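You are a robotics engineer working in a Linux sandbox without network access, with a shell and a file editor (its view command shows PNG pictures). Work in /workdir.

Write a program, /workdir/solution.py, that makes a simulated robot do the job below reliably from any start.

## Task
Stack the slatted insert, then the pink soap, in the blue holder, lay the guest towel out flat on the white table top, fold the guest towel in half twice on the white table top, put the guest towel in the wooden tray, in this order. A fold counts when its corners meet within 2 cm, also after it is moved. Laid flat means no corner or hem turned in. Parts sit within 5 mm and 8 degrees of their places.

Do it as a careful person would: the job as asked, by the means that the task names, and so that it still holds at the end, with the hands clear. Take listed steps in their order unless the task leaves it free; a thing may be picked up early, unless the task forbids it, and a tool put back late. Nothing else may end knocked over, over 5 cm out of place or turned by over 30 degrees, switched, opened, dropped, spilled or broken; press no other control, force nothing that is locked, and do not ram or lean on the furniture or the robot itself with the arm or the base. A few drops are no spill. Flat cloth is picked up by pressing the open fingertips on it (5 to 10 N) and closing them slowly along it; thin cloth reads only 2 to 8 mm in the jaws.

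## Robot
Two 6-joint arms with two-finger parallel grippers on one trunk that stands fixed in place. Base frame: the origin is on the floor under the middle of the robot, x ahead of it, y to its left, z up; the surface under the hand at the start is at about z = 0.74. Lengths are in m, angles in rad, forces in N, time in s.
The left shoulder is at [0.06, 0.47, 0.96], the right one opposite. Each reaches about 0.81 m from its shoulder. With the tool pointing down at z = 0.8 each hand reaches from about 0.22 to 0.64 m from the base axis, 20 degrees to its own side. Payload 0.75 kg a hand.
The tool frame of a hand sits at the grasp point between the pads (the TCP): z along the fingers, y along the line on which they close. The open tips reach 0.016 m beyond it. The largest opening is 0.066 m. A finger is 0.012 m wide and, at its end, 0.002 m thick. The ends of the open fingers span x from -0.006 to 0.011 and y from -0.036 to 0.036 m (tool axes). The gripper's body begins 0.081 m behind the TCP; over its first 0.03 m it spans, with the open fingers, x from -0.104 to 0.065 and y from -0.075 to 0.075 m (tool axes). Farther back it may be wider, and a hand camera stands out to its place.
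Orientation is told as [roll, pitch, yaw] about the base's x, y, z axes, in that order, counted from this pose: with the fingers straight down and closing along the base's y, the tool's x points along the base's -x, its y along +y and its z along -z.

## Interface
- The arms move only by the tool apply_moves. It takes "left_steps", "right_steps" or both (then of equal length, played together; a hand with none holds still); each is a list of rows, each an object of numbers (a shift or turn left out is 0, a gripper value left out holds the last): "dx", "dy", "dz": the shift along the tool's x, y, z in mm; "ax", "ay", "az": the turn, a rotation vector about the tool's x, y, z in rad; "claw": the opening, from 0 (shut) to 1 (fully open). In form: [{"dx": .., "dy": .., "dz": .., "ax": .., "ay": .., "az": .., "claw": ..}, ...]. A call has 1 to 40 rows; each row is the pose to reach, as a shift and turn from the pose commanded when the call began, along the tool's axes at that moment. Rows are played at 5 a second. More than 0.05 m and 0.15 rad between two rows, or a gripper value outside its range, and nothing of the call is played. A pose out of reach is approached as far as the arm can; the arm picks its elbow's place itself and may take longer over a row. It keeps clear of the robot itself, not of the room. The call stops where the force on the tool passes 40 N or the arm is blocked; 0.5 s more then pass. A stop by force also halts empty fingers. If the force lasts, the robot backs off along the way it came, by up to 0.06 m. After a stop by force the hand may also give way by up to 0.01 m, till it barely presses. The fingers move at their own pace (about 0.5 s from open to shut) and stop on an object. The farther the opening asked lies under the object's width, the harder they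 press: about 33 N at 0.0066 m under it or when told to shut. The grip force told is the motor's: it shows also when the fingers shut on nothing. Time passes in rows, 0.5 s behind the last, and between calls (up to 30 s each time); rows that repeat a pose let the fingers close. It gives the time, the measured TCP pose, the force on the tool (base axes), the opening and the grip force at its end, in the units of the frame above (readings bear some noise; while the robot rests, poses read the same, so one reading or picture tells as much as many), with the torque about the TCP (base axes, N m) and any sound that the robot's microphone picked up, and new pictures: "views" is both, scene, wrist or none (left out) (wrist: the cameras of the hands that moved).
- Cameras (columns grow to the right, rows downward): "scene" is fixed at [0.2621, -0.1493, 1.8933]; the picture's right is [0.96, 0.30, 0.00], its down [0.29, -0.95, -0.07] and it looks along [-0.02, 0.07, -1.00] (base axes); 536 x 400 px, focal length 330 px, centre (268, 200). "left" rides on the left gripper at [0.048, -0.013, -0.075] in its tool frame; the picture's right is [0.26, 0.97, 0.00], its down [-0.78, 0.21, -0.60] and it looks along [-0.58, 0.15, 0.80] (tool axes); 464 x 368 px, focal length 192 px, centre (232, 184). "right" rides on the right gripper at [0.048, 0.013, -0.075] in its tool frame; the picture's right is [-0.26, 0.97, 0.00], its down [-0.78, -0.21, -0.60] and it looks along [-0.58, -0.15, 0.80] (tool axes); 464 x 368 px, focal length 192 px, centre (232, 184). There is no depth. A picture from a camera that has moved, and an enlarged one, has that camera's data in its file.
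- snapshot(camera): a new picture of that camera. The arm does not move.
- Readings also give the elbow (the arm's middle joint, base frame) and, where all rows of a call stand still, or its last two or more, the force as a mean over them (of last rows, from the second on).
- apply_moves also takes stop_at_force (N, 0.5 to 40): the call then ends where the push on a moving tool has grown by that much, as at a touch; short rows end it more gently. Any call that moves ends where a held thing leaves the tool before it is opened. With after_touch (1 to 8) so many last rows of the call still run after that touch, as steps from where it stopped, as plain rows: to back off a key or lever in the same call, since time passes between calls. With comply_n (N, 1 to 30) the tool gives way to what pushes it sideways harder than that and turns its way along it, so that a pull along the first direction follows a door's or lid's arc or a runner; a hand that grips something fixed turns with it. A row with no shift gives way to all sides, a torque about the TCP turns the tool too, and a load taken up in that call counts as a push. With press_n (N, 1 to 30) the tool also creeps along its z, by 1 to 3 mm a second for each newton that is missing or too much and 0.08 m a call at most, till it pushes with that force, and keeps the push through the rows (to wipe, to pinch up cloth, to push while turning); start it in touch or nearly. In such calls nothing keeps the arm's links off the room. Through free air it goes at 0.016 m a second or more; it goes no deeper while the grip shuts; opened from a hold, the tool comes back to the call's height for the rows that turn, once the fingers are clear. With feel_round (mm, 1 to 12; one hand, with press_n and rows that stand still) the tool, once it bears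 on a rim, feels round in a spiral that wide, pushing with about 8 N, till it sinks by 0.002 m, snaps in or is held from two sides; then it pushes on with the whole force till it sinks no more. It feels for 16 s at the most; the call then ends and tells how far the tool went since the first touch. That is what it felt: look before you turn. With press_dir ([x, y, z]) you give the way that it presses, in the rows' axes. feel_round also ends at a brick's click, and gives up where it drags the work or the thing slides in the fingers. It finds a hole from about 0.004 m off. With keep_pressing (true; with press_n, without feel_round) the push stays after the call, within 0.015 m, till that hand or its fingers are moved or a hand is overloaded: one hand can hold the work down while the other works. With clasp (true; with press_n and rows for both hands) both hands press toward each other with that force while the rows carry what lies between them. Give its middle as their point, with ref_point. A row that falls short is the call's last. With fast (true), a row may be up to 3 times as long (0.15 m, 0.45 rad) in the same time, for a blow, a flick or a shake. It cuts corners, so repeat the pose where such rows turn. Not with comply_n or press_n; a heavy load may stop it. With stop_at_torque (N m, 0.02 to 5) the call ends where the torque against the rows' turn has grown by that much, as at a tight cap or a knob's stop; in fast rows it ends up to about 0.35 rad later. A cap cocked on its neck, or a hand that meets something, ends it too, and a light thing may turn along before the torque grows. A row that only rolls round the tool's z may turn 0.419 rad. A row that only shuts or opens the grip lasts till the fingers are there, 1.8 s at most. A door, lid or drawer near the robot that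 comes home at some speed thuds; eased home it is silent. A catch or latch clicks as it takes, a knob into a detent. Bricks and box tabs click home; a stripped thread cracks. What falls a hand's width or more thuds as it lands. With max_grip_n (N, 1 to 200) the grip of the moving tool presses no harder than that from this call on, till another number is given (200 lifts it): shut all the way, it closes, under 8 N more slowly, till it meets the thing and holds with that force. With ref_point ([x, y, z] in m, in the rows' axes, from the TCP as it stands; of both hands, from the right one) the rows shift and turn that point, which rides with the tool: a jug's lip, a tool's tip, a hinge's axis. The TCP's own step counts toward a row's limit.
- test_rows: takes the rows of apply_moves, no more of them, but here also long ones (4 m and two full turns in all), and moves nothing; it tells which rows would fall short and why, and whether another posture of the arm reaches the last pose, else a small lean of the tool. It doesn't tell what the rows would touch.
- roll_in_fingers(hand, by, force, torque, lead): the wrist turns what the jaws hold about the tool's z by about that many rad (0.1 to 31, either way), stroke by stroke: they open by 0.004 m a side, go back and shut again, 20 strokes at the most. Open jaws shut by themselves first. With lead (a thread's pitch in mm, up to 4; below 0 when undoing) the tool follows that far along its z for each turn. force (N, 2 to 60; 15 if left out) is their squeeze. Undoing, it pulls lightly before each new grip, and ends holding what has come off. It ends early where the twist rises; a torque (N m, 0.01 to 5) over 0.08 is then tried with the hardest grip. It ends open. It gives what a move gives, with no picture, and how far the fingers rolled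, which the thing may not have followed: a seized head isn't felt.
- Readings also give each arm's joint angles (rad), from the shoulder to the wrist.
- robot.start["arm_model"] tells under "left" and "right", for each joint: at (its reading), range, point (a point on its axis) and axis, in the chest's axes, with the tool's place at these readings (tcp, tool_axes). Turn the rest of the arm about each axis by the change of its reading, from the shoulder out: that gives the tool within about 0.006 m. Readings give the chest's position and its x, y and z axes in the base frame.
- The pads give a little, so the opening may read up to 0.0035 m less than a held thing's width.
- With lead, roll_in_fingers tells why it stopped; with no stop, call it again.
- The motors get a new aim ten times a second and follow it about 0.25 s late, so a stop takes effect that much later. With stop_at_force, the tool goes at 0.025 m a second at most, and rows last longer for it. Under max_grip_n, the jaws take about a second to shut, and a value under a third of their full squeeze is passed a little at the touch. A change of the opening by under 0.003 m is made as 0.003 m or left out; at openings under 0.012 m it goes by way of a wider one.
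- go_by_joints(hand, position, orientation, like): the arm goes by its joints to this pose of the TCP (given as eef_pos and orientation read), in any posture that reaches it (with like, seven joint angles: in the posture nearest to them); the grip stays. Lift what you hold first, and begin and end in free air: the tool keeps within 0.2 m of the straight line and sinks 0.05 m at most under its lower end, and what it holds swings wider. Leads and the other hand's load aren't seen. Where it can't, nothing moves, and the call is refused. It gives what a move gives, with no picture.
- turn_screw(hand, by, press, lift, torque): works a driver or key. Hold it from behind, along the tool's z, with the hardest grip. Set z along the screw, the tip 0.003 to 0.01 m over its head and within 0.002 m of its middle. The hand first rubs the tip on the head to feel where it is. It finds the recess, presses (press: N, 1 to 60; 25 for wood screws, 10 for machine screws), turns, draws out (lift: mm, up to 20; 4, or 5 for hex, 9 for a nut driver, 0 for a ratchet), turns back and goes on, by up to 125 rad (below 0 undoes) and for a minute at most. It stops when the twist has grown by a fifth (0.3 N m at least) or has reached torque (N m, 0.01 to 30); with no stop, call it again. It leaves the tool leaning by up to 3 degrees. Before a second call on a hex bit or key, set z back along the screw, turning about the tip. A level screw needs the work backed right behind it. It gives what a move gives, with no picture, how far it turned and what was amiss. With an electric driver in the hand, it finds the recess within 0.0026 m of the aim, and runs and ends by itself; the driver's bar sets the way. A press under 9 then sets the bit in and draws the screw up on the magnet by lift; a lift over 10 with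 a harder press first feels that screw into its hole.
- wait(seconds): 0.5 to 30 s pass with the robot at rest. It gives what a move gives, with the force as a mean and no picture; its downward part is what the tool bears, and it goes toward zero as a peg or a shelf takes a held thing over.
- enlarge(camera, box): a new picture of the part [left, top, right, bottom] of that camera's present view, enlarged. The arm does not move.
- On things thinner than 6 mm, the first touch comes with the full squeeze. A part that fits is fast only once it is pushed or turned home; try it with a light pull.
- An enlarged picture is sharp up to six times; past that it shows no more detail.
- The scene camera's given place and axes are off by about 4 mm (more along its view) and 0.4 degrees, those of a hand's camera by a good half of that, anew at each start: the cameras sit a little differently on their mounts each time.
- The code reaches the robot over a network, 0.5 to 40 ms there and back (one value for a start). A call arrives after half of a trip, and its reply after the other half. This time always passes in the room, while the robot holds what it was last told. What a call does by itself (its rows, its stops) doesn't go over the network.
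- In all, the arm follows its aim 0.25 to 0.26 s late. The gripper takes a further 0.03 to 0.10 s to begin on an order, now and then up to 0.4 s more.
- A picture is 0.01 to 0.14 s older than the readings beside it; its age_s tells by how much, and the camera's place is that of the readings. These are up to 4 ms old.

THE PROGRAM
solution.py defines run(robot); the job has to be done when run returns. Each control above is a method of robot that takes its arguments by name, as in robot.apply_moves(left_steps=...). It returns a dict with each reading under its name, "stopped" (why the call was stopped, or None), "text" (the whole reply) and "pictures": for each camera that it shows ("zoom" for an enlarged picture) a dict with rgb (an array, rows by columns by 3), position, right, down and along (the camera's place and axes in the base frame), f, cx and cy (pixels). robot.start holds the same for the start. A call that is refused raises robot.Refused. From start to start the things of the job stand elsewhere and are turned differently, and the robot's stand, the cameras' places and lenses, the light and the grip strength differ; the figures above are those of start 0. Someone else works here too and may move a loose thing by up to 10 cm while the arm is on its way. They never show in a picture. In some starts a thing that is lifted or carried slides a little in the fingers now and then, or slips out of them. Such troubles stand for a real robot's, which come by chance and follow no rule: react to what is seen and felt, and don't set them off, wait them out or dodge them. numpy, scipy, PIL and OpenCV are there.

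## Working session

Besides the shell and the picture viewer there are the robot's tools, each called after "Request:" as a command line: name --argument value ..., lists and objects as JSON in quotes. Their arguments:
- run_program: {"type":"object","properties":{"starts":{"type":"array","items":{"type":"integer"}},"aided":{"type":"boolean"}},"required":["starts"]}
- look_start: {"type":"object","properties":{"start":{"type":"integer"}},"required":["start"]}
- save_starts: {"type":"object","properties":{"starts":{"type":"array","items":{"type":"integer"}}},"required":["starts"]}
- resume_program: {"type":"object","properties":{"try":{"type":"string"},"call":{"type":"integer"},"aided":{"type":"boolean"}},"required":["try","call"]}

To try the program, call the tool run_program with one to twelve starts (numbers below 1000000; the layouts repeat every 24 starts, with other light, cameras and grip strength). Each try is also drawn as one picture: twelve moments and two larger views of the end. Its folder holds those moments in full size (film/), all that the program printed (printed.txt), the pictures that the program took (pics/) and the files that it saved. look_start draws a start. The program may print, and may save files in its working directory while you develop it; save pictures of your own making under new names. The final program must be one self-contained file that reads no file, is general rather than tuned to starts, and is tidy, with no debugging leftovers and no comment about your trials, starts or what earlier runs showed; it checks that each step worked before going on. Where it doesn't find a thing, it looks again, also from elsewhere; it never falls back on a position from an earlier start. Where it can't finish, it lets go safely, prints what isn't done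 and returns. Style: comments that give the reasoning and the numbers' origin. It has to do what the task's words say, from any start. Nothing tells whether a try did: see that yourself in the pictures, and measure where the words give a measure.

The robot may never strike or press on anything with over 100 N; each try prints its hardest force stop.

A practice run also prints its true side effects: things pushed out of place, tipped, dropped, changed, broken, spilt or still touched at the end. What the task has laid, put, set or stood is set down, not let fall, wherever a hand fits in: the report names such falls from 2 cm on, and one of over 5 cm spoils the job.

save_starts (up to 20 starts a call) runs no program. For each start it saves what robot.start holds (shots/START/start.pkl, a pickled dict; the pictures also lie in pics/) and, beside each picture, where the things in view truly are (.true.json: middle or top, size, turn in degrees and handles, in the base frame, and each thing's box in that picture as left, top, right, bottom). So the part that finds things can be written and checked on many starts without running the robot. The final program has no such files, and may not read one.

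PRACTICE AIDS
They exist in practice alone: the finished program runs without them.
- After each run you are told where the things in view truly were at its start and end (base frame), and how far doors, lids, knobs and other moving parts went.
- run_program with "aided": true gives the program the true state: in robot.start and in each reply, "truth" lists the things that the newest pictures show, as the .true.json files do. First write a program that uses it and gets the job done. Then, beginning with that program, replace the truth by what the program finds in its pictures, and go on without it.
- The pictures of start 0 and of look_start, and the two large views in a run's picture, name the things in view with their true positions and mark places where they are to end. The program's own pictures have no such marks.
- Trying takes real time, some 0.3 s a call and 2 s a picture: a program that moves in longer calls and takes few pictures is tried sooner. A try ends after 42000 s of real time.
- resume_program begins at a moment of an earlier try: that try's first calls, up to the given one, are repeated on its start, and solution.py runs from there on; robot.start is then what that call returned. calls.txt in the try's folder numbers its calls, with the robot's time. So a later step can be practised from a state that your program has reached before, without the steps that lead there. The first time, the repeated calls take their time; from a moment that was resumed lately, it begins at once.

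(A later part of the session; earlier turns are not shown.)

```bash
cd /workdir; cat dev/parts/1_head* dev/parts/2_motion*
```

```text
"""Stack insert and soap in the holder, spread the towel, fold it twice and put it in the tray.

The scene camera's picture is the map; before every touch a hand camera ties the hand to it.
Each stage is a loop of look, act, look again, so a miss, a slip or a moved thing is met by
going on from what is then seen.

A pose is [x, y, z, yaw, lean x, lean y]: the point between the fingertips, the heading of the
gripper's front (the side opposite its camera) and the way in which the fingers lean.
A spot is [x, y, yaw]: the middle of a thing and the heading of its long side.
"""
from collections import namedtuple
from contextlib import suppress
from copy import copy
from itertools import combinations, dropwhile, product

import cv2
import numpy as np
from scipy.ndimage import map_coordinates
from scipy.optimize import least_squares
from scipy.spatial import cKDTree
from scipy.spatial.transform import Rotation as Rot

TABLE_Z = 0.74


class Setback(Exception):
    """A step did not work; the hands let go and the stage looks again."""


# ------------------------------------------------------------------ plane geometry

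def unit(v):
    v = np.asarray(v, float)
    return v / max(np.linalg.norm(v), 1e-9)


def heading(v):
    return float(np.arctan2(v[1], v[0]))


def along(angle):
    return np.array([np.cos(angle), np.sin(angle)])


def across(angle):
    return along(angle + np.pi / 2)


def wrap(angle, period=2 * np.pi):
    return (angle + period / 2) % period - period / 2


def dist(a, b):
    return float(np.hypot(a[0] - b[0], a[1] - b[1]))


def cross(a, b):
    return a[..., 0] * b[..., 1] - a[..., 1] * b[..., 0]


def off_segment(points, a, b):
    """Distances of points from the segment a-b; the arguments broadcast."""
    share = np.sum((points - a) * (b - a), -1) / np.maximum(np.sum((b - a) ** 2, -1), 1e-12)
    return np.linalg.norm(points - a - np.clip(share, 0, 1)[..., None] * (b - a), axis=-1)


def area(outline):
    return cv2.contourArea(outline.astype(np.float32))


def hull(points):
    return points[cv2.convexHull(points.astype(np.float32), returnPoints=False)[:, 0]]


def resampled(outline, spacing):
    ring = np.vstack([outline, outline[:1]])
    run = np.r_[0, np.cumsum(np.linalg.norm(np.diff(ring, axis=0), axis=1))]
    stops = np.arange(0, run[-1], spacing)
    return np.c_[np.interp(stops, run, ring[:, 0]), np.interp(stops, run, ring[:, 1])]


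def fit_line(points):
    """A point on the line and its direction; points over 1.5 mm off count less."""
    vx, vy, x, y = cv2.fitLine((points * 1000).astype(np.float32), cv2.DIST_HUBER, 1.5, 0.01, 0.001).ravel()
    return np.array([x, y], float) / 1000, np.array([vx, vy], float)


def meet(a, b):
    return a[0] + a[1] * cross(b[0] - a[0], b[1]) / (cross(a[1], b[1]) or 1e-9)


def bounding_box(outline):
    """Spot, length and width of the smallest rectangle round an outline."""
    (x, y), (w, h), degrees = cv2.minAreaRect((outline * 1000).astype(np.float32))
    angle = wrap(np.radians(degrees) + (np.pi / 2 if h > w else 0), np.pi)
    return np.array([x / 1000, y / 1000, angle]), max(w, h) / 1000, min(w, h) / 1000


def quadrangle(outline):
    """Where lines through an outline's four sides meet: near left, near right, far right, far left."""
    spot, length, width = bounding_box(outline)
    d, lines = outline - spot[:2], []
    for k in range(4):
        out = along(spot[2] + k * np.pi / 2)
        span, depth = (width, length) if k % 2 == 0 else (length, width)
        side = outline[(d @ out > depth / 4) & (abs(cross(out, d)) < span / 2 - 0.02)]
        lines.append(fit_line(side) if len(side) > 5 else (spot[:2] + out * depth / 2, across(heading(out))))
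    corners = np.array([meet(lines[k - 1], lines[k]) for k in range(4)])
    right, left = (pair[np.argsort(pair[:, 0])] for pair in np.split(corners[np.argsort(corners[:, 1])], 2))
    return np.array([left[0], right[0], right[1], left[1]])
# ------------------------------------------------------------------ the arms

HANDS = LEFT, RIGHT = 'left', 'right'
SIDE, OTHER = {LEFT: 1.0, RIGHT: -1.0}, {LEFT: RIGHT, RIGHT: LEFT}
SHOULDER = {h: np.array([0.06, 0.47 * SIDE[h], 0.96]) for h in HANDS}
UPPER_ARM, FOREARM, WRIST_TO_TCP, ELBOW_BEND = 0.3059, 0.300, 0.1997, 0.1963  # from the arm model's joint points
STRETCH, SHOULDER_STOP = 0.587, 1.21  # the farthest that the wrist gets from the shoulder; that joint's range
TIP, OPEN = 0.016, 0.066  # how far the fingertips reach beyond the TCP; the full opening
DOWN = np.diag([-1.0, 1.0, -1.0])  # the tool's axes at orientation zero
GRIP = 15.0  # N: holds cloth and parts, and neither kinks the one nor dents the other

# Per joint, as measured from commands against readings: the lag by friction (rad) and the stiffness (N m/rad).
FRICTION = np.array([0.005, 0.011, 0.011, 0.002, 0.006, 0.008])
STIFFNESS = np.array([43.0, 265.0, 227.0, 10.4, 37.0, 10.4])
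# An arm's bias is how far its six joints stand from their readings, and how far the map is shifted
# against it. The first row is its spread at the start, the second its change from place to place.
BIAS_SPREAD = np.array([0.020, 0.015, 0.015, 0.070, 0.020, 0.100, 0.008, 0.008, 0.005])
BIAS_DRIFT = np.array([0.002, 0.002, 0.002, 0.008, 0.005, 0.008, 0.002, 0.002, 0.001])


def pose(xy, z, yaw, lean=(0.0, 0.0)):
    return np.array([xy[0], xy[1], z, yaw, lean[0], lean[1]], float)


def shifted(p, dx=0.0, dy=0.0, dz=0.0):
    return p + [dx, dy, dz, 0, 0, 0]


def at_height(p, z):
    return shifted(p, dz=z - p[2])


def azimuth(hand, xy):
    return heading(np.asarray(xy)[:2] - SHOULDER[hand][:2])


def easy_yaw(hand, xy, yaw, period=2 * np.pi):
    """Of the yaws that come to the same, the one that twists the wrist least."""
    return azimuth(hand, xy) + wrap(yaw - azimuth(hand, xy), period)


def frame(p):
    """A pose as TCP and tool axes."""
    axes = (Rot.from_rotvec([p[5], -p[4], 0]) * Rot.from_euler('z', p[3])).as_matrix() @ DOWN
    return p[:3] - TIP * axes[:, 2], axes


def pose_of(tip, axes):
    lean = unit(axes[:2, 2]) * np.arccos(np.clip(-axes[2, 2], -1, 1))
    upright = Rot.from_rotvec([-lean[1], lean[0], 0]).as_matrix() @ axes @ DOWN
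    return pose(tip, tip[2], heading(upright[:, 0]), lean)


def rolled(p, angle):
    """The pose, turned about the base's y through the fingertips."""
    return pose_of(p, Rot.from_euler('y', angle).as_matrix() @ frame(p)[1])


def step_between(a, b):
    """Shift and turn from one frame to another, in the first one's axes."""
    return (b[0] - a[0]) @ a[1], Rot.from_matrix(a[1].T @ b[1]).as_rotvec()


def inverse(hand, tcp, axes):
    w = tcp - WRIST_TO_TCP * axes[:, 2] - SHOULDER[hand]
    elbow = np.arccos(np.clip((w @ w - UPPER_ARM ** 2 - FOREARM ** 2) / (2 * UPPER_ARM * FOREARM), -1, 1))
    upper = np.arctan2(np.hypot(w[0], w[1]), w[2]) - heading([UPPER_ARM, 0] + FOREARM * along(elbow))
    m = Rot.from_euler('ZY', [heading(w), upper + elbow]).as_matrix().T @ axes
    return np.array([heading(w), upper - ELBOW_BEND, elbow + ELBOW_BEND,
                     heading(m[:, 2]), np.arccos(np.clip(m[2, 2], -1, 1)), np.arctan2(m[2, 1], -m[2, 0])])


def forward(hand, q):
    upper = Rot.from_euler('ZY', [q[0], q[1] + ELBOW_BEND]).as_matrix()
    fore = Rot.from_euler('ZY', [q[0], q[1] + q[2]]).as_matrix()
    axes = fore @ Rot.from_euler('ZYZ', q[3:]).as_matrix()
    return SHOULDER[hand] + UPPER_ARM * upper[:, 2] + FOREARM * fore[:, 2] + WRIST_TO_TCP * axes[:, 2], axes


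def sag(q):
    """What shoulder and elbow need on top of their angles to carry the arm, fitted to readings at rest."""
    upper, fore = np.sin(q[1] + ELBOW_BEND), np.sin(q[1] + q[2])
    return np.array([0, -0.012 * upper - 0.010 * fore, -0.011 * fore, 0, 0, 0])


def yielding(hand, q, force):
    """What the joints need on top of their angles to press down with that force."""
    if not force:
        return np.zeros(6)
    levers = (np.array([forward(hand, q + d)[0][2] for d in np.eye(6) * 1e-4]) - forward(hand, q)[0][2]) / 1e-4
    return -force * levers / STIFFNESS


def stretch(hand, p):
    tcp, axes = frame(p)
    return np.linalg.norm(tcp - WRIST_TO_TCP * axes[:, 2] - SHOULDER[hand])


def reachable(hand, p, spare=0.0):
    return stretch(hand, p) <= STRETCH - spare and inverse(hand, *frame(p))[1] <= SHOULDER_STOP


def within_reach(hand, p):
    """The pose, leaning away from the shoulder by as much more as the arm needs to get there."""
    out = np.r_[0, 0, 0, 0, along(azimuth(hand, p))]
    low, high = 0.0, 0.0 if stretch(hand, p) <= STRETCH else 1.3
    while high - low > 1e-3:
        middle = (low + high) / 2
        low, high = (low, middle) if stretch(hand, p + out * middle) <= STRETCH else (middle, high)
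    return p + out * high


class Arms:
    """Moves the hands through poses of the map, allowing for soft joints and for false readings."""

    def __init__(self, robot):
        self.robot, self.reply = robot, robot.wait(seconds=0.5)
        self.bias = {h: np.zeros(9) for h in HANDS}
        self.doubt = {h: np.diag(BIAS_SPREAD ** 2) for h in HANDS}
        self.aim, self.command, self.lag = {}, {}, {}
        self.holding = set()
        for h in HANDS:
            self.anchor(h)

    def reading(self, hand):
        axes = Rot.from_euler('xyz', self.reply[hand + '_orientation']).as_matrix() @ DOWN
        return np.array(self.reply[hand + '_eef_pos'], float), axes

    def true_frame(self, hand, bias):
        tcp, axes = forward(hand, inverse(hand, *self.reading(hand)) + bias[:6])
        return tcp + bias[6:], axes

    def where(self, hand):
        tcp, axes = self.true_frame(hand, self.bias[hand])
        p = pose_of(tcp + TIP * axes[:, 2], axes)
        return pose(p, p[2], easy_yaw(hand, p, p[3]), p[4:])

    def gap(self, hand):
        return self.reply[hand + '_finger_gap']

    def joints(self, hand, p):
        """What the joints read when the hand is at that pose."""
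        bias = self.bias[hand]
        return inverse(hand, *frame(within_reach(hand, shifted(p, *-bias[6:])))) - bias[:6]

    def anchor(self, hand):
        """Rows count from the commanded pose, which no reading tells; this reckons it from the hand's place."""
        q = inverse(hand, *self.reading(hand))
        self.command[hand], self.aim[hand], self.lag[hand] = forward(hand, q + sag(q)), self.where(hand), np.zeros(6)

    def row(self, hand, goal, gap):
        shift, turn = step_between(self.command[hand], goal)
        row = dict(zip(('dx', 'dy', 'dz', 'ax', 'ay', 'az'), np.r_[shift * 1000, turn].tolist()))
        return row if gap is None else {**row, 'claw': gap / OPEN}

    def play(self, frames, gap=None):
        """Commands a list of frames for each hand, halving steps that are too long for a row. Any stop is a setback."""
        frames, k = {h: [self.command[h]] + f for h, f in frames.items()}, 1
        while k < max(map(len, frames.values())):
            steps = {h: step_between(f[k - 1], f[k]) for h, f in frames.items()}
            if all(np.linalg.norm(shift) < 0.048 and np.linalg.norm(turn) < 0.14 for shift, turn in steps.values()):
                k += 1
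                continue
            for h, f in frames.items():
                f.insert(k, ((f[k - 1][0] + f[k][0]) / 2, f[k - 1][1] @ Rot.from_rotvec(steps[h][1] / 2).as_matrix()))
        for i in range(1, k, 40):
            rows = {h + '_steps': [self.row(h, goal, gap) for goal in f[i:i + 40]] for h, f in frames.items()}
            self.reply = self.robot.apply_moves(max_grip_n=GRIP, **rows)
            stop, short = self.reply['stopped'], any('out of reach' in key for key in self.reply)
            for h, f in frames.items():
                self.command[h] = goal = f[i:i + 40][-1]
                if stop or short:  # either one ends the call for both hands
                    log('  !!', h, stop, [v for k, v in self.reply.items() if 'out of reach' in k], self.aim[h], self.where(h))  #D
                    self.anchor(h)
                    stop = stop or (np.linalg.norm(goal[0] - self.command[h][0]) > 0.025 and 'out of reach')
            if stop:
                raise Setback(f'the move stopped: {stop}')

    def move(self, paths, step=0.03, gap=None, force=0.0):
        """Takes each hand through its poses in step with the other, by so much a row, pressing down with that force."""
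        paths = {h: np.vstack([self.aim[h], p]) for h, p in paths.items()}
        legs = np.diff(list(paths.values()), axis=1)
        turns = abs(legs[..., 3]) + np.linalg.norm(legs[..., 4:], axis=2)
        counts = np.maximum(np.linalg.norm(legs[..., :3], axis=2) / step, turns / 0.1).max(0).astype(int) + 1
        frames = {h: [] for h in paths}
        for h, path in paths.items():
            last = self.joints(h, path[0])
            for p in np.vstack([np.linspace(a, b, n + 1)[1:] for a, b, n in zip(path, path[1:], counts)]):
                q = self.joints(h, p)
                self.lag[h] = np.clip(self.lag[h] + (q - last) * 4, -FRICTION, FRICTION)  # lead each joint on its way
                frames[h].append(forward(h, q + sag(q) + self.lag[h] + yielding(h, q, force)))
                last = q
            self.aim[h] = path[-1]
        self.play(frames, gap)

    def settle(self, hand):
        """Nudges the joints that friction has left short, till the hand is within 1.5 mm."""
        for _ in range(3):
            if np.linalg.norm((self.where(hand) - self.aim[hand])[:3]) <= 0.0015:
                break
            want, command = self.joints(hand, self.aim[hand]), inverse(hand, *self.command[hand])
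            error = want - inverse(hand, *self.reading(hand))
            breakaway = want + sag(want) + np.sign(error) * FRICTION * 0.8
            goal = np.where((breakaway - command - error) * error > 0, breakaway, command + error)
            self.play({hand: [forward(hand, np.where(abs(error) > 0.0015, goal, command))]})

    def creep(self, hand, goal, gap):
        """Goes to a pose by 6 mm at a time, each step making up for the height that friction has cost so far."""
        trim = 0.0
        for p in np.linspace(self.aim[hand], goal, int(dist(self.aim[hand], goal) / 0.006) + 2)[1:]:
            self.move({hand: shifted(p, dz=trim)}, gap=gap)
            trim += p[2] - self.where(hand)[2]
        log('  creep', mm(trim), mm(self.where(hand) - goal))  #D

    def bear(self, hands, force):
        """Sinks till the hands rest on something, then presses with that force. Friction alone can halt
        a hand in mid-air, so the push grows from 2 N till a halt comes with a force to show for it."""
        push = 2.0
        for _ in range(25):
            before = {h: self.where(h)[2] for h in hands}
            self.aim.update({h: at_height(self.aim[h], before[h]) for h in hands})
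            self.move({h: shifted(self.aim[h], dz=-0.001) for h in hands}, force=push)
            if all(before[h] - self.where(h)[2] < 0.0005 for h in hands):
                if push > 4 or all(self.reply[h + '_contact_force'][2] > 2.2 for h in hands):
                    break
                push += 1.5
        log('  bear', push, mm([self.where(h)[2] for h in hands]), [self.reply[h + '_contact_force'][2] for h in hands])  #D
        for _ in range(1 + int(force / 10)):  # cloth gives under a hard press, which takes the press away again
            for h in hands:
                self.aim[h], self.lag[h] = at_height(self.aim[h], self.where(h)[2]), np.zeros(6)
            self.move({h: self.aim[h] for h in hands}, force=force)

    def jaws(self, hands, gap):
        self.reply = self.robot.apply_moves(max_grip_n=GRIP, **{h + '_steps': [{'claw': gap / OPEN}] for h in hands})
        self.holding = self.holding - set(hands) if gap else self.holding | set(hands)

    def park(self, hands=HANDS, place=(0.07, 0.23)):
        """Lifts the hands clear and takes them over the robot's own platform, where they hide nothing. They
        go round the shoulder 0.3 m out, as any nearer the elbow swings out backwards, where a wall may be.
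        The last call names the pose outright: that sets the reckoned command right, and unflips a wrist."""
        goals = {h: pose([place[0], place[1] * SIDE[h]], 0.97, -1.2 * SIDE[h]) for h in hands}
        paths = {}
        for h, p in goals.items():
            if dist(self.aim[h], p) > 0.001:
                half = at_height((self.aim[h] + p) / 2, p[2])
                half = shifted(half, *along(azimuth(h, half)) * max(0.3 - dist(half, SHOULDER[h]), 0))
                paths[h] = [at_height(self.aim[h], max(self.aim[h][2], 0.87)), half, p]
        if paths:
            self.move(paths)
        for h in paths:
            tcp, axes = self.command[h]
            posture = np.insert(self.joints(h, goals[h]) * [-SIDE[h], 1, 1, -SIDE[h], 1, -SIDE[h]], 2, 0)
            before = self.where(h)  #D
            self.reply = self.robot.go_by_joints(hand=h, position=tcp.tolist(), like=posture.tolist(),
                                                 orientation=Rot.from_matrix(axes @ DOWN).as_euler('xyz').tolist())
            if np.linalg.norm((self.where(h) - before)[:3]) > .004: log('  reanchor', h, mm(self.where(h) - before))  #D

    def let_go(self):
        """Sets down whatever is held, where it is, and parks."""
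        for h in HANDS:
            self.aim[h] = self.where(h)
        for h in sorted(self.holding):
            with suppress(Setback, self.robot.Refused):
                if self.gap(h) > 0.001:
                    self.move({h: at_height(self.aim[h], min(self.aim[h][2], 0.78))}, step=0.015)
                if self.gap(h) > 0.03:
                    self.bear([h], 0.0)
            self.jaws([h], min(self.gap(h) + 0.03, OPEN))
        with suppress(Setback, self.robot.Refused):
            self.park()
```

```bash
cd /workdir; cat dev/parts/5_towel*
```

```text
# ------------------------------------------------------------------ the towel

Tip = namedtuple('Tip', 'xy inward angle')
HALF_SPAN = 0.185  # of the hands on a long side: taut enough to hang flat, and too slack to draw a ridge in the hem
CORNER_DEPTH = 0.015  # a pinch nearer to the corner loses it, a deeper one leaves a kink
RETRIES = (0.0, 0.005, -0.003, 0.010)  # added to a pinch's depth after so many misses, as the same pinch would miss again
# The holds on the end of the once folded towel: how far in from the end and from the side, how far turned inward, how far
# leaning forward, and how far rolled. The left hand closes across the two free corners, which binds them into one cone.
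# The crease is too stiff to buckle, so the right hand closes along it and beside it, with its near finger on the table.
# Any deeper, its pleat would leave a flap too long to spring open.
Hold = namedtuple('Hold', 'ahead inward toe lean roll')
END_HOLDS = {LEFT: Hold(0.023, 0.020, 0.7, 0.4, 0.0), RIGHT: Hold(0.016, 0.035, 1.55, 0.68, -0.13)}
FLIP, SHORT, ZREL = [(-0.25, 0.87, 0.3), (-0.20, 0.855, 0.55), (-0.13, 0.835, 0.85)], 0.025, 0.785


def tips(cloth):
    """The corners of an outline that are sharper than 115 degrees, judged over 25 mm to either side."""
    outline = cloth.outline
    back, ahead = np.roll(outline, 12, 0) - outline, np.roll(outline, -12, 0) - outline
    angles = np.arctan2(cross(ahead, back), np.sum(ahead * back, 1)) % (2 * np.pi)
    sharpest = np.min([np.roll(angles, k) for k in range(-12, 13)], 0)
    return [Tip(outline[k], heading(ahead[k]) + angles[k] / 2, angles[k])
            for k in np.flatnonzero((angles == sharpest) & (angles < 2.0))]


def hem_contrast(cloth, a, b):
    """How clearly an edge shows along the middle of the way from a to about b, where it shows least."""
    share, normal = np.linspace(0.3, 0.7, 30)[:, None], across(heading(b - a))
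    bows, skews = (g.reshape(-1, 1, 1) for g in np.meshgrid(np.linspace(-0.012, 0.012, 9), np.linspace(-0.03, 0.03, 21)))
    lines = a + share * (b - a) + (4 * share * (1 - share) * bows + share * skews) * normal
    light = [cloth.view.sample(cloth.view.light, lines + normal * side, cloth.z) for side in (-0.003, 0, 0.003)]
    return np.nan_to_num(np.ptp(np.reshape(light, (3, -1, 6, 5)).mean(3), axis=0)).min(1).max()


def lies_flat(cloth):
    """Whether the outline is the whole rectangle: full in area, with no side short and no corner missing."""
    corners = quadrangle(cloth.outline)
    sides = np.linalg.norm(np.roll(corners, -1, 0) - corners, axis=1)
    missing = cKDTree(cloth.outline).query(corners)[0]
    log('  sides', mm(sides), mm(missing))  #D
    return (area(cloth.outline) > 0.96 * TOWEL_LENGTH * TOWEL_WIDTH and missing.max() < 0.010 and
            np.all(sides > np.tile([TOWEL_LENGTH - 0.018, TOWEL_WIDTH - 0.008], 2)))


def lies_folded(cloth, folds):
    """Whether the outline has the size of so many clean folds. Corners that miss each other add
    half of the miss to the size across the crease, and all of it to the size along the crease."""
    spot, length, width = bounding_box(cloth.outline)
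    u, v = ((cloth.outline - spot[:2]) @ np.array([along(spot[2]), across(spot[2])]).T).T
    ends = [np.ptp(v[abs(u - side * (length / 2 - 0.025)) < 0.006]) for side in (-1, 1)]
    log('  size', folds, mm([length, width]), mm(ends), area(cloth.outline) / length / width)  #D
    if folds == 1 and not all(0.120 < end < 0.150 for end in ends):
        return False
    least, most = {1: ((0.385, 0.125), (0.420, 0.160)), 2: ((0.180, 0.125), (0.215, 0.165))}[folds]
    return least[0] < length < most[0] and least[1] < width < most[1] and area(cloth.outline) > 0.85 * length * width


def prongs(view, corner):
    """Seen from the side, each layer of a folded corner ends in an upright edge, 4 mm tall like the cloth.
    Gives the direction across the line of sight, and the reach in that direction and the height of each such edge."""
    out, pitch = across(heading(corner - view.origin[:2])), 0.00025
    steps = np.arange(-0.04, 0.04, pitch)
    reach, height = np.meshgrid(steps, TABLE_Z + 0.015 + steps)
    mask = view.sample(view.mask('towel'), corner + reach[..., None] * out, height[..., None]) > 0.5
    profile = np.where(mask, reach, -1).max(1)
    upright = (abs(np.roll(profile, 2) - np.roll(profile, -2)) < 3.5 * pitch) & (profile > max(profile.max() - 0.026, -0.04))
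    rows = np.flatnonzero(upright)
    edges = [run for run in np.split(rows, np.flatnonzero(np.diff(rows) > 1) + 1) if len(run) * pitch > 0.001]
    layers = [part for run in edges for part in np.array_split(run, int(len(run) * pitch / 0.004 + 0.8))]
    return out, [(profile[part].mean(), steps[part].mean()) for part in layers]


def triangulated(sights, count):
    """Where so many corners lie against each other, from the prongs of those three sights that agree best; None if none do."""
    best = 0.0015, None
    for three in combinations([sight for sight in sights if len(sight[1]) < 7], 3):
        outs = np.array([out for out, _ in three])
        for choice in product(*(combinations(seen, count) for _, seen in three)):
            reach, height = np.moveaxis(choice - np.mean(choice, 1, keepdims=True), 2, 0)
            places = np.linalg.pinv(outs) @ reach
            misfit = abs(outs @ places - reach).max() * 2 + np.ptp(height, axis=0).max() / 4
            if misfit < best[0]:
                best = misfit, places.T
    log('  prongs', [len(s[1]) for s in sights], count, best[0] * 1000, best[1] is not None and mm(best[1][1:] - best[1][0]))  #D
    return best[1]


def nipping_pose(xy, z, way, gap):
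    """Pointing along a way as flatly as the gripper's body allows, one finger over the other, with the lower tip at that place."""
    half, lean = gap / 2 + 0.002, 0.9
    return pose(xy + along(way) * half * np.cos(lean), z + half * np.sin(lean), way - np.pi / 2, along(way) * lean)


class Towel:
    """Spreads, folds and stows the towel. It is worked with its long sides along y, where both hands reach it."""

    def __init__(self, arms, eyes):
        self.arms, self.eyes = arms, eyes
        self.tray = eyes.find(['tray'], ['tray'])['tray']
        beside_tray = shell('tray', self.tray, 0)[:, 1].max() + 0.03
        self.middle = max(beside_tray + TOWEL_LENGTH / 2, 0.0)  # y of the flat towel
        self.lane = max(beside_tray + TOWEL_WIDTH / 4 + 0.01, 0.0)  # y of the strip, once it is turned along x
        self.near = max(0.255, eyes.near_edge + 0.012)  # nearer than that, the grippers would meet the robot's platform
        self.stack = None  # where the holder stands
        self.last_held = None
        self.folds = self.attempts = self.misses = 0
        self.facing = 0.0  # about where the folded towel points, with its first crease on the right
        log('zone', self.middle, self.near, eyes.left_edge)  #D

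    def needs(self, holder, slack=0.0):
        """Whether a holder at that spot would be in the way: of the turned strip, of the
        fingers round the flat towel, or of the towel drawn to the left."""
        x, y, _ = shell('holder', holder, 0).min(0) + slack
        return x < (0.71 if y < self.lane + 0.10 else self.near + 0.33 if y < self.middle + 0.26 else 0.52)

    def sight_tray(self):
        """Ties the right hand to the map by the tray, from two sides, as cloth is too vague for a first tie."""
        self.tray = self.eyes.find(['tray'], ['tray'])['tray']
        near_end = self.tray[:2] - along(wrap(self.tray[2], np.pi)) * 0.09
        for yaw in (0.0, 1.6):
            self.eyes.hover(RIGHT, pose(near_end, 0, yaw), 'tray', self.tray, height=0.13)
        return True

    def leaning_forward(self, hand, p):
        """The pose, leaning as far as the reach asks in the one way that keeps the fingertips level; or None."""
        leaned = (p + np.r_[0, 0, 0, 0, along(p[3]) * lean] for lean in np.arange(0, 0.7, 0.05))
        return next((q for q in leaned if reachable(hand, shifted(q, *-self.arms.bias[hand][6:]))), None)

    def pinching_pose(self, hand, tip):
        """Front towards the cloth, closing across the corner; where the reach asks for it, the hand
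        turns away from its shoulder by up to 0.8 rad. None if that is not enough."""
        xy = tip.xy + along(tip.inward) * (CORNER_DEPTH + RETRIES[self.misses % 4])
        out = azimuth(hand, xy)
        if xy[0] < 0.24 or dist(xy, self.stack) < 0.09:
            return None
        yaws = out + np.linspace(np.clip(wrap(tip.inward - out), -2.7, 2.7), 0, 20)
        poses = (self.leaning_forward(hand, pose(xy, TABLE_Z, yaw)) for yaw in yaws if abs(wrap(yaw - tip.inward)) < 0.8)
        return next((p for p in poses if p is not None and not self.on_rim(p)), None)

    def on_rim(self, p):
        """Whether an open fingertip would come down within 12 mm of the tray's rim."""
        fingers = p[:2] - self.tray[:2] + np.outer([-0.03, 0, 0.03], across(p[3]))
        outside = abs(fingers @ np.array([along(self.tray[2]), across(self.tray[2])]).T) - np.array(SHAPES['tray'][:2]) / 2
        return outside.max(1).max() > -0.018 and outside.max(1).min() < 0.012

    def approach(self, cloth, poses, gap, apart=0.0):
        """Ties the hands to the cloth from above: a camera that leans far sees the edge too glancingly."""
        arms = self.arms
        over = {h: pose(p[:2] - p[4:] * 0.03 + [0, apart * SIDE[h]], p[2] + 0.06, p[3], p[4:] * [0.45, 0.2]) for h, p in poses.items()}
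        arms.move({h: [at_height(p, max(min(arms.aim[h][2], 0.90), 0.83)), p] for h, p in over.items()}, gap=gap)
        for h, p in poses.items():
            self.eyes.tie_to_cloth(h, cloth, p)

    def pinch(self, cloth, poses, layers=1):
        """Presses the open fingertips down, closes them, and makes sure that they hold cloth. A second
        layer comes along only with the full opening and a press that keeps it from sliding under the first."""
        arms, (gap, force, apart) = self.arms, (0.059, 6.0, 0.0) if layers == 1 else (OPEN, 10.0, 0.04)
        self.approach(cloth, poses, gap, apart)
        arms.move({h: shifted(p, dz=0.03) for h, p in poses.items()}, step=0.015)
        arms.move({h: shifted(p, dz=0.007 + 0.011 * np.linalg.norm(p[4:])) for h, p in poses.items()}, step=0.005)
        arms.bear(poses, force)
        log('  pinch', *[(h[0], mm(p), mm(arms.where(h) - p)[:3], arms.reply[h + '_contact_force'][2]) for h, p in poses.items()])  #D
        arms.jaws(poses, 0.0)
        arms.move({h: shifted(arms.aim[h], dz=0.02 * layers) for h in poses}, step=0.01)
        log('  gaps', mm([arms.gap(h) * 10 for h in poses]))  #D
        if layers == 2: self.eyes.view(LEFT); log('NOTE', 'g' + '/'.join(str(mm(arms.gap(h) * 10)) for h in poses) + 'z%d' % mm(np.sort(corners()[..., -1].ravel())[-2:][0]))  #D
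        self.misses += 1
        if any(arms.gap(h) < 0.0015 for h in poses):
            raise Setback('the pinch did not take the cloth')
        self.misses = 0

    def abreast(self, path, toe, half=HALF_SPAN):
        """Takes both hands side by side through some (x, z), their fronts turned inward by toe."""
        self.arms.move({h: [pose([x, self.middle + half * SIDE[h]], z, -toe * SIDE[h]) for x, z in path] for h in HANDS})

    def release(self, hands=HANDS):
        arms, hands = self.arms, sorted(self.arms.holding & set(hands))
        self.last_held = np.mean([arms.aim[h][:2] for h in hands], 0)
        arms.move({h: at_height(arms.aim[h], min(arms.aim[h][2], 0.775)) for h in hands}, step=0.01)
        arms.jaws(hands, 0.04)
        arms.move({h: shifted(arms.aim[h], dz=0.04) for h in hands}, step=0.01)

    def join_in(self, hand, choose):
        """While one hand holds on, the other pinches the tip that choose finds in a new picture. False if there is none."""
        for _ in range(3):
            self.arms.park([hand])
            cloth = self.eyes.cloth(TABLE_Z + LAYER)
            check_cloth(cloth)  #D
            tip = cloth and choose(cloth)
            p = tip and self.pinching_pose(hand, tip)
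            if p is None:
                break
            with suppress(Setback):
                self.pinch(cloth, {hand: p})
                return True
            self.arms.jaws([hand], OPEN)
        return False

    def take_diagonal(self, cloth):
        """Hangs the towel from a tip and draws it along the table. What trails last is a true corner, and if it lies
        a diagonal away (0.48, less the pinch and some slack), so is the held tip: then the right hand takes it too."""
        arms, middle = self.arms, cloth.outline.mean(0)
        away_from = middle if self.last_held is None else self.last_held
        found = sorted(tips(cloth), key=lambda tip: -dist(tip.xy, away_from))
        choices = ((h, self.pinching_pose(h, tip)) for h in HANDS for tip in found + [Tip(middle, azimuth(h, middle), 0)])
        hand, p = next(((h, p) for h, p in choices if p is not None), (None, None))
        if hand is None:
            raise Setback('the towel is out of reach')
        self.last_held = p[:2]
        self.pinch(cloth, {hand: p})
        if hand == RIGHT:  # it can only bring the towel over to the left hand
            arms.move({RIGHT: [pose((p[:2] + [0.42, -0.2]) / 2, 1.1, (p[3] + 1.2) / 2), pose([0.34, 0.0], 1.25, 1.2), pose([0.36, 0.16], 0.79, 1.2)]})
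            return False
        path = [(0.34, 0.10, 1.25), (0.32, -0.11, 1.25), (0.32, -0.11, 1.22), (0.35, 0.12, 1.06), (0.39, 0.44, 0.80)]
        arms.move({LEFT: [pose((p[:2] + middle) / 2, 1.05, (p[3] - np.pi / 2) / 2)] + [pose(q, q[2], -np.pi / 2) for q in path]})

        def tail(drawn):
            tip = min(tips(drawn), key=lambda t: t.xy[1], default=None)
            log('  span', tip and (mm(dist(tip.xy, arms.aim[LEFT])), mm(tip.xy), mm(tip.angle)))  #D
            return tip if tip and dist(tip.xy, arms.aim[LEFT]) > 0.44 else None

        return self.join_in(RIGHT, tail)

    def top_peak(self, cloth, hands):
        """Of the two corners that show when the diagonal is laid out, the one on the upper flap, and the hand nearer to it.
        Its long hem shows all the way to the other hand; lifting the lower flap instead would drape the upper one over it."""
        best = 0.065, None, None  # the weave alone gives up to 0.055
        for hand in hands:
            partner = self.arms.aim[OTHER[hand]][:2]
            for tip in tips(cloth):
                if abs(dist(tip.xy, partner) - TOWEL_LENGTH + 0.02) < 0.025 and abs(tip.xy[0] - partner[0]) > 0.13:
                    contrast = hem_contrast(cloth, tip.xy, partner)
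                    log('  peak', hand, mm(tip.xy), mm(dist(tip.xy, partner)), mm(tip.angle), contrast, self.pinching_pose(hand, tip) is not None)  #D
                    if contrast > best[0] and tip.angle < 1.9:
                        best = contrast, hand, tip
        return best[1:]

    def take_long_side(self):
        """Goes from a hold on the diagonal to one on a long side. The lays start with a nearly level stretch
< truncated lines 240-271 >
...n poses.values()):
                    fresh = self.last_held is None or dist(centre, self.last_held) > 0.1
                    choices.append((fresh == full_width, poses, centre[0] < middle[0]))
        return max(choices, key=lambda choice: choice[0], default=(0, None, None))[1:]

    def spread(self, cloth):
        poses, near = self.side_to_lay_from(cloth) if area(cloth.outline) > 0.72 * TOWEL_LENGTH * TOWEL_WIDTH else (None, None)
        if poses:
            self.pinch(cloth, poses)
            self.lay_out(inward=near)
        elif self.take_diagonal(cloth) and self.take_long_side():
            self.lay_out(inward=True)
        self.release()

    def far_corners(self, cloth):
        _, _, right, left = quadrangle(cloth.outline)
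        back = heading(right - left) - np.pi / 2
        poses = {h: self.pinching_pose(h, Tip(xy, back + SIDE[h] * np.pi / 4, 0)) for h, xy in zip(HANDS, (left, right))}
        return poses if all(p is not None for p in poses.values()) else None

    def corner_ahead(self, hand):
        """The corner of the lower layer, which a hand's camera sees just beyond the corner that the hand holds."""
        view, aim = self.eyes.view(hand), self.arms.aim[hand]
        edge = np.vstack(view.contours('towel') + [np.zeros((0, 2))])
        seen = view.ground(edge, TABLE_Z + LAYER) - aim[:2]
        seen = seen[(seen[:, 0] > 0.005) & (np.linalg.norm(seen, axis=1) < 0.2)]
        if len(seen) < 20:
            raise Setback('the lower layer does not show')
        return aim[:2] + seen[np.argmax(seen @ [1, SIDE[hand]])]

    def fold_lengthwise(self, cloth, poses):
        """Lifts the far side, lays the lower half down as it hangs, and doubles back over it. A side that is
        simply turned over rolls its hem and springs out by 4 cm; this way the hem stays flat."""
        arms, toe, half = self.arms, 1.9, HALF_SPAN + 0.007  # any slacker, the strip comes out bowed
        self.pinch(cloth, poses)
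        path = [(0.225, 0.82), (0.17, 1.03), (0.30, 1.03), (0.30, 1.03), (0.29, 1.0), (0.26, 0.985), (0.15, 0.98), (0.10, 0.93), (0.08, 0.90)]
        self.abreast([(self.near + x, z) for x, z in path], toe, half)
        for stages in ([(-0.118, 0.89), (-0.108, 0.85), (-0.07, 0.82), (-0.05, 0.80)], [(-0.025, 0.775), (-0.005, 0.756)]):
            lower = {h: self.corner_ahead(h) for h in HANDS}
            log('  lower', mm(list(lower.values())), mm(corners())); _S['z'] = corners()[..., -1]  #D
            # The upper layer will be the inner one of the second fold, and have 2 cm to spare
            # at the end that is turned over. Laid 8 mm to the right, it shares that out between both ends.
            middle = (lower[LEFT][1] + lower[RIGHT][1]) / 2 - 0.008
            arms.move({h: [pose([lower[h][0] + x + 0.008 * (h == RIGHT) - 0.002, middle + half * SIDE[h]], z, -toe * SIDE[h]) for x, z in stages]
                       for h in HANDS}, step=0.015)
        self.release()
        self.folds, self.facing = 1, -np.pi / 2

    def wheel(self, cloth, goal):
        """Slides and turns the strip under 3 N from the fingertips of both hands. They stand evenly about its
        middle, or it would bend, and draw a little apart; it turns first and nears the tray last."""
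        arms, spot = self.arms, self.spot_of(cloth)
        span = 0.12 - 0.8 * goal[1]  # the wider the straighter, but this is as far ahead as the right hand gets
        back = max(spot[0] + span * np.cos(spot[2]) - goal[0] - span, 0)

        def on_strip(hand, done, z):
            s, side = spot + (goal - spot) * [done, done ** 2, done], SIDE[hand]
            lean = 0.3 if hand == LEFT else 0.8 + s[2] / 3
            return pose(s[:2] - along(s[2]) * (back + side * (span + 0.006 * done)), z, s[2] + 0.8 - 0.6 * side, along(-0.9 * side) * lean)

        self.approach(cloth, {h: on_strip(h, 0, TABLE_Z + 0.010) for h in HANDS}, 0.012)
        arms.move({h: on_strip(h, 0, TABLE_Z + 0.018) for h in HANDS}, step=0.008)
        arms.bear(HANDS, 3.0)
        self.facing = (spot[2] + goal[2]) / 2  # near enough, wherever the move may stop
        arms.move({h: [on_strip(h, k / 6, arms.aim[h][2]) for k in range(1, 7)] for h in HANDS}, step=0.01, force=3.0)
        arms.move({h: shifted(arms.aim[h], dz=0.05) for h in HANDS}, step=0.015)

    def far_end(self, z):
        """The strip's far left corner and its heading. The hems are wavy, so the heading is taken from the crease."""
        drawn = self.eyes.cloth(z)
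        check_cloth(drawn)  #D
        if drawn is None:
            raise Setback('the strip does not show')
        outline = drawn.outline[drawn.own & (drawn.outline[:, 0] > drawn.outline[:, 0].max() - 0.15)]
        if len(outline) < 120 or not 0.46 < outline[:, 0].max() < 0.57:
            raise Setback('the strip has not come along')
        crease = outline[(outline[:, 1] < outline[:, 1].min() + 0.03) & (outline[:, 0] < outline[:, 0].max() - 0.02)]
        way = wrap(heading(fit_line(crease)[1]), np.pi) if len(crease) > 20 else 0.0
        u, v = outline @ along(way), outline @ across(way)
        u, v = u[u > u.max() - 0.04], v[u > u.max() - 0.04]
        return along(way) * np.median(u[np.argsort(abs(v - v.max() + 0.04))[:25]]) + across(way) * v.max(), way

    def fold_across(self, cloth):
        """Lifts the strip's near end by both corners, draws it back till the hands reach the far end too,
        and turns it over like a page, the hands rolling along with the cloth."""
        arms, (near_left, near_right, far_right, far_left) = self.arms, quadrangle(cloth.outline)
        end, way = {LEFT: near_left, RIGHT: near_right}, heading(far_left + far_right - near_left - near_right)
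        deeper = RETRIES[self.misses % 4] / 2

        def at(hand, ahead, z, turned=0.0, wider=0.0):
            hold, side = END_HOLDS[hand], SIDE[hand]
            xy, yaw = end[hand] + along(way) * ahead + across(way) * side * (wider - hold.inward), way - side * hold.toe
            p = rolled(pose(xy, z, yaw, along(yaw) * hold.lean), hold.roll + 0.85 * turned)
            return p - [0, 0, 0, 0, 0, (0.1 + 0.2 * side) * turned]  # fingers that point inward let the corners fall outward

        self.pinch(cloth, {h: at(h, END_HOLDS[h].ahead + deeper, TABLE_Z + 0.003) for h in HANDS}, layers=2)
        arms.move({h: [at(h, 0.02, 0.87), at(h, 0.24 - near_left[0], 0.915, 0.1)] for h in HANDS}, step=0.02)
        corner, way = self.far_end(cloth.z)
        log('  end', mm(corner), way, mm([arms.gap(h) * 10 for h in HANDS]))  #D
        end = {LEFT: corner + across(way) * 0.009, RIGHT: corner + across(way) * (0.002 - dist(near_left, near_right))}
        # Let go 25 mm short and a little to the left, the pleats spring open and the end lands on the other.
        arms.move({h: [at(h, *stage) for stage in FLIP] + [at(h, -SHORT - END_HOLDS[h].ahead - deeper, ZREL, 1.0)] for h in HANDS}, step=0.02)
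        arms.jaws(HANDS, 0.04)
        self.folds, self.facing = 2, 0.0
        arms.move({h: [at(h, 0, 0.80, 0.8, 0.01), at(h, 0, 0.85, 0.5, 0.03)] for h in HANDS}, step=0.012)

    def shove(self, hand, cloth, goal):
        """Slides and turns the folded towel under 3 N from the open fingertips; its layers cling together and keep their places."""
        arms, spot = self.arms, self.spot_of(cloth)
        turn = wrap(goal[2] - spot[2])
        yaw = azimuth(hand, spot) - turn / 2
        self.approach(cloth, {hand: pose(spot, TABLE_Z + 0.02, yaw)}, OPEN)
        arms.move({hand: pose(spot, TABLE_Z + 0.028, yaw)}, step=0.006)
        arms.bear([hand], 3.0)
        arms.move({hand: pose(goal, arms.aim[hand][2], yaw + turn)}, step=0.008, force=3.0)
        self.facing = goal[2]
        arms.move({hand: shifted(arms.aim[hand], dz=0.05)}, step=0.015)

    def spot_of(self, cloth):
        """The folded towel's middle, and its heading towards the end where the four corners are to meet."""
        spot = bounding_box(cloth.outline)[0]
        return np.r_[spot[:2], self.facing + wrap(spot[2] - self.facing, np.pi)]

    def corner_spread(self, cloth, in_tray):
        """The greatest distance between the corners, from low pictures taken on an arc round them; None if they do not
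        show. On the table all four must; in the tray the camera looks over the rim, and the lowest ones may be hidden."""
        arms, (spot, length, width) = self.arms, bounding_box(cloth.outline)
        end, sights = self.spot_of(cloth)[2], []
        corner = spot[:2] + along(end) * length / 2 + across(end) * width / 2
        hand, back, height, arc = ((RIGHT, 0.17, 0.047, [(0.45, 0.45), (0.95, 0.2)]) if in_tray else
                                   (LEFT, 0.25, 0.009, [(1.2, 0.3), (0.55, 0.15)]))
        for k, (bearing, lean) in enumerate(np.linspace(*arc, 4)):
            p = pose(corner - along(end - bearing) * back, TABLE_Z + height, end - bearing, along(end - bearing) * lean)
            if k == 0:
                arms.move({hand: at_height(p, 0.87)}, gap=OPEN)
            arms.move({hand: p}, step=0.015)
            self.eyes.view(hand)
            v = self.eyes.view(hand, corner, 0.045)
            sights.append(prongs(v, corner))
            with open('low.pkl', 'ab') as o: _pk.dump((_S['n'], v.origin, v.axes, v.white, corner, end, corners()), o)  #D
        arms.park([hand])
        for count in (4, 3, 2) if in_tray else (4,):
            found = triangulated(sights, count)
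            if found is not None:
                log('NOTE', 'M%d=%d' % (count, mm(max(dist(a, b) for a, b in combinations(found, 2)))))  #D
                return max(dist(a, b) for a, b in combinations(found, 2))
        log('NOTE', 'M?')  #D
        return None

    def start_over(self, cloth):
        """Gives up folds that do not count. The towel is then taken up by a free corner, away from the creases."""
        spot = self.spot_of(cloth)
        free = spot[2] + (0.6 if self.folds == 2 else 2.6)
        self.folds, self.last_held = 0, spot[:2] - along(free) * 0.12
        self.attempts += 1
        log('NOTE', 'REDO')  #D

    def nip(self, cloth, crease, way):
        """Slides the lower finger under the two creases and brings the upper one down on them."""
        arms, gap = self.arms, 0.05
        before = nipping_pose(crease - along(way) * 0.025, TABLE_Z + 0.005, way, gap)
        arms.move({RIGHT: pose(before, 0.92, before[3], before[4:] / 3)})
        self.approach(cloth, {RIGHT: before}, gap)
        arms.move({RIGHT: shifted(before, dz=0.025)}, step=0.015)
        arms.move({RIGHT: before}, step=0.006)
        arms.settle(RIGHT)
        arms.bear([RIGHT], 0.5)
        table = TABLE_Z + 0.005 + arms.aim[RIGHT][2] - before[2]
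        for depth in (0.016, 0.028):
            inside = crease + along(way) * depth
            arms.creep(RIGHT, nipping_pose(inside, table, way, gap), gap)
            for narrower in (0.038, 0.026, 0.016):  # by stages, so that the lower tip stays where it is
                arms.move({RIGHT: nipping_pose(inside, table + 0.002, way, narrower)}, step=0.003, gap=narrower)
            arms.jaws([RIGHT], 0.0)
            log('  nip', arms.gap(RIGHT) * 1000)  #D
            if arms.gap(RIGHT) > 0.005 * self.folds - 0.0025:  # one crease reads 5 mm, both read 9 to 11
                return
        raise Setback('the jaws did not take all layers')

    def carry(self, cloth):
        """Draws the towel by its creased long side low over the tray's rim; lifted clear, it would sag and bunch."""
        arms, (spot, _, width) = self.arms, bounding_box(cloth.outline)
        end, ahead = self.spot_of(cloth)[2], 0.015  # the open end drags more, so the grip is that much nearer to it
        self.nip(cloth, spot[:2] - across(end) * width / 2 + along(end) * ahead, end + np.pi / 2)
        arms.move({RIGHT: at_height(arms.aim[RIGHT], 0.805)}, step=0.015)
        self.tray = self.eyes.survey('scene', ['tray']).get('tray', self.tray)  # it may have been moved meanwhile
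        axis = wrap(self.tray[2], np.pi)

        def over_tray(leftward, z, lean=0.9):
            return pose(self.tray[:2] + along(axis) * ahead + across(axis) * leftward, z, axis, across(axis) * lean)

        arms.move({RIGHT: over_tray(0.17, 0.805)}, step=0.015)
        log('  nip', arms.gap(RIGHT) * 1000)  #D
        if arms.gap(RIGHT) < 0.0055:
            raise Setback('the towel has slipped')
        arms.move({RIGHT: [over_tray(-0.03, 0.80), over_tray(-0.053, 0.775, 0.7)]}, step=0.012)
        arms.jaws([RIGHT], 0.03)
        arms.move({RIGHT: [over_tray(-0.08, 0.80, 0.7), over_tray(-0.10, 0.88, 0.4)]}, step=0.015)

    def step(self):
        """Takes the next step that the towel's look calls for. True once it is seen to lie folded in the tray."""
        cloth = self.eyes.find_cloth(TABLE_Z + LAYER * (1 + self.folds))
        flat = lies_flat(cloth)
        rel(self.folds)  #D
        if self.folds and not lies_folded(cloth, self.folds):
            self.start_over(cloth)
        if self.folds == 2:
            return self.stow(cloth)
        poses = flat and self.far_corners(cloth)
        spot, goal = self.spot_of(cloth), np.array([0.485, self.lane, 0.0])
        if self.folds == 1 and -0.012 < spot[0] - goal[0] and np.all(abs(spot - goal) < [0.04, 0.025, 0.12]):
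            self.fold_across(cloth)
        elif self.folds == 1:
            self.wheel(cloth, goal)
        elif poses:
            self.fold_lengthwise(cloth, poses)
        else:
            self.spread(cloth)
        return False

    def stow(self, cloth):
        self.tray = self.eyes.find(['tray'], ['tray'])['tray']
        spot, axis = self.spot_of(cloth), wrap(self.tray[2], np.pi)
        extent = abs((cloth.outline - self.tray[:2]) @ np.array([along(axis), across(axis)]).T).max(0)
        log('  extent', mm(extent), mm(wrap(spot[2] - axis, np.pi)))  #D
        if np.all(extent < np.array(SHAPES['tray'][:2]) / 2 - 0.006):  # inside its 6 mm walls
            if (self.corner_spread(cloth, in_tray=True) or 0.0) < 0.019:  # the task's 2 cm, less the error of measuring
                return True
            self.start_over(cloth)
            return False
        # Both hands reach the start of the carry, and the flat-lying gripper, 15 cm long, fits between towel and tray.
        start = np.r_[0.40, max(0.04, self.tray[1] + (0.34 + (0.40 - self.tray[0]) * np.sin(axis)) / np.cos(axis)), axis / 2]
        beside = (spot - self.tray)[:2] @ across(axis)
        if abs(beside) < 0.07:
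            self.shove(RIGHT, cloth, np.r_[self.tray[:2], axis])
        elif abs(wrap(spot[2] - start[2])) > 0.4 or spot[1] > start[1] + 0.03 or beside < 0.31:
            self.shove(LEFT if spot[1] > 0 else RIGHT, cloth, start)
        elif (self.corner_spread(cloth, in_tray=False) or 1.0) < min(0.016 + 0.001 * self.attempts, 0.019):
            self.carry(cloth)  # this adds a few millimetres, so the first attempts are held to a closer fit
        else:
            self.start_over(cloth)
        return False
```

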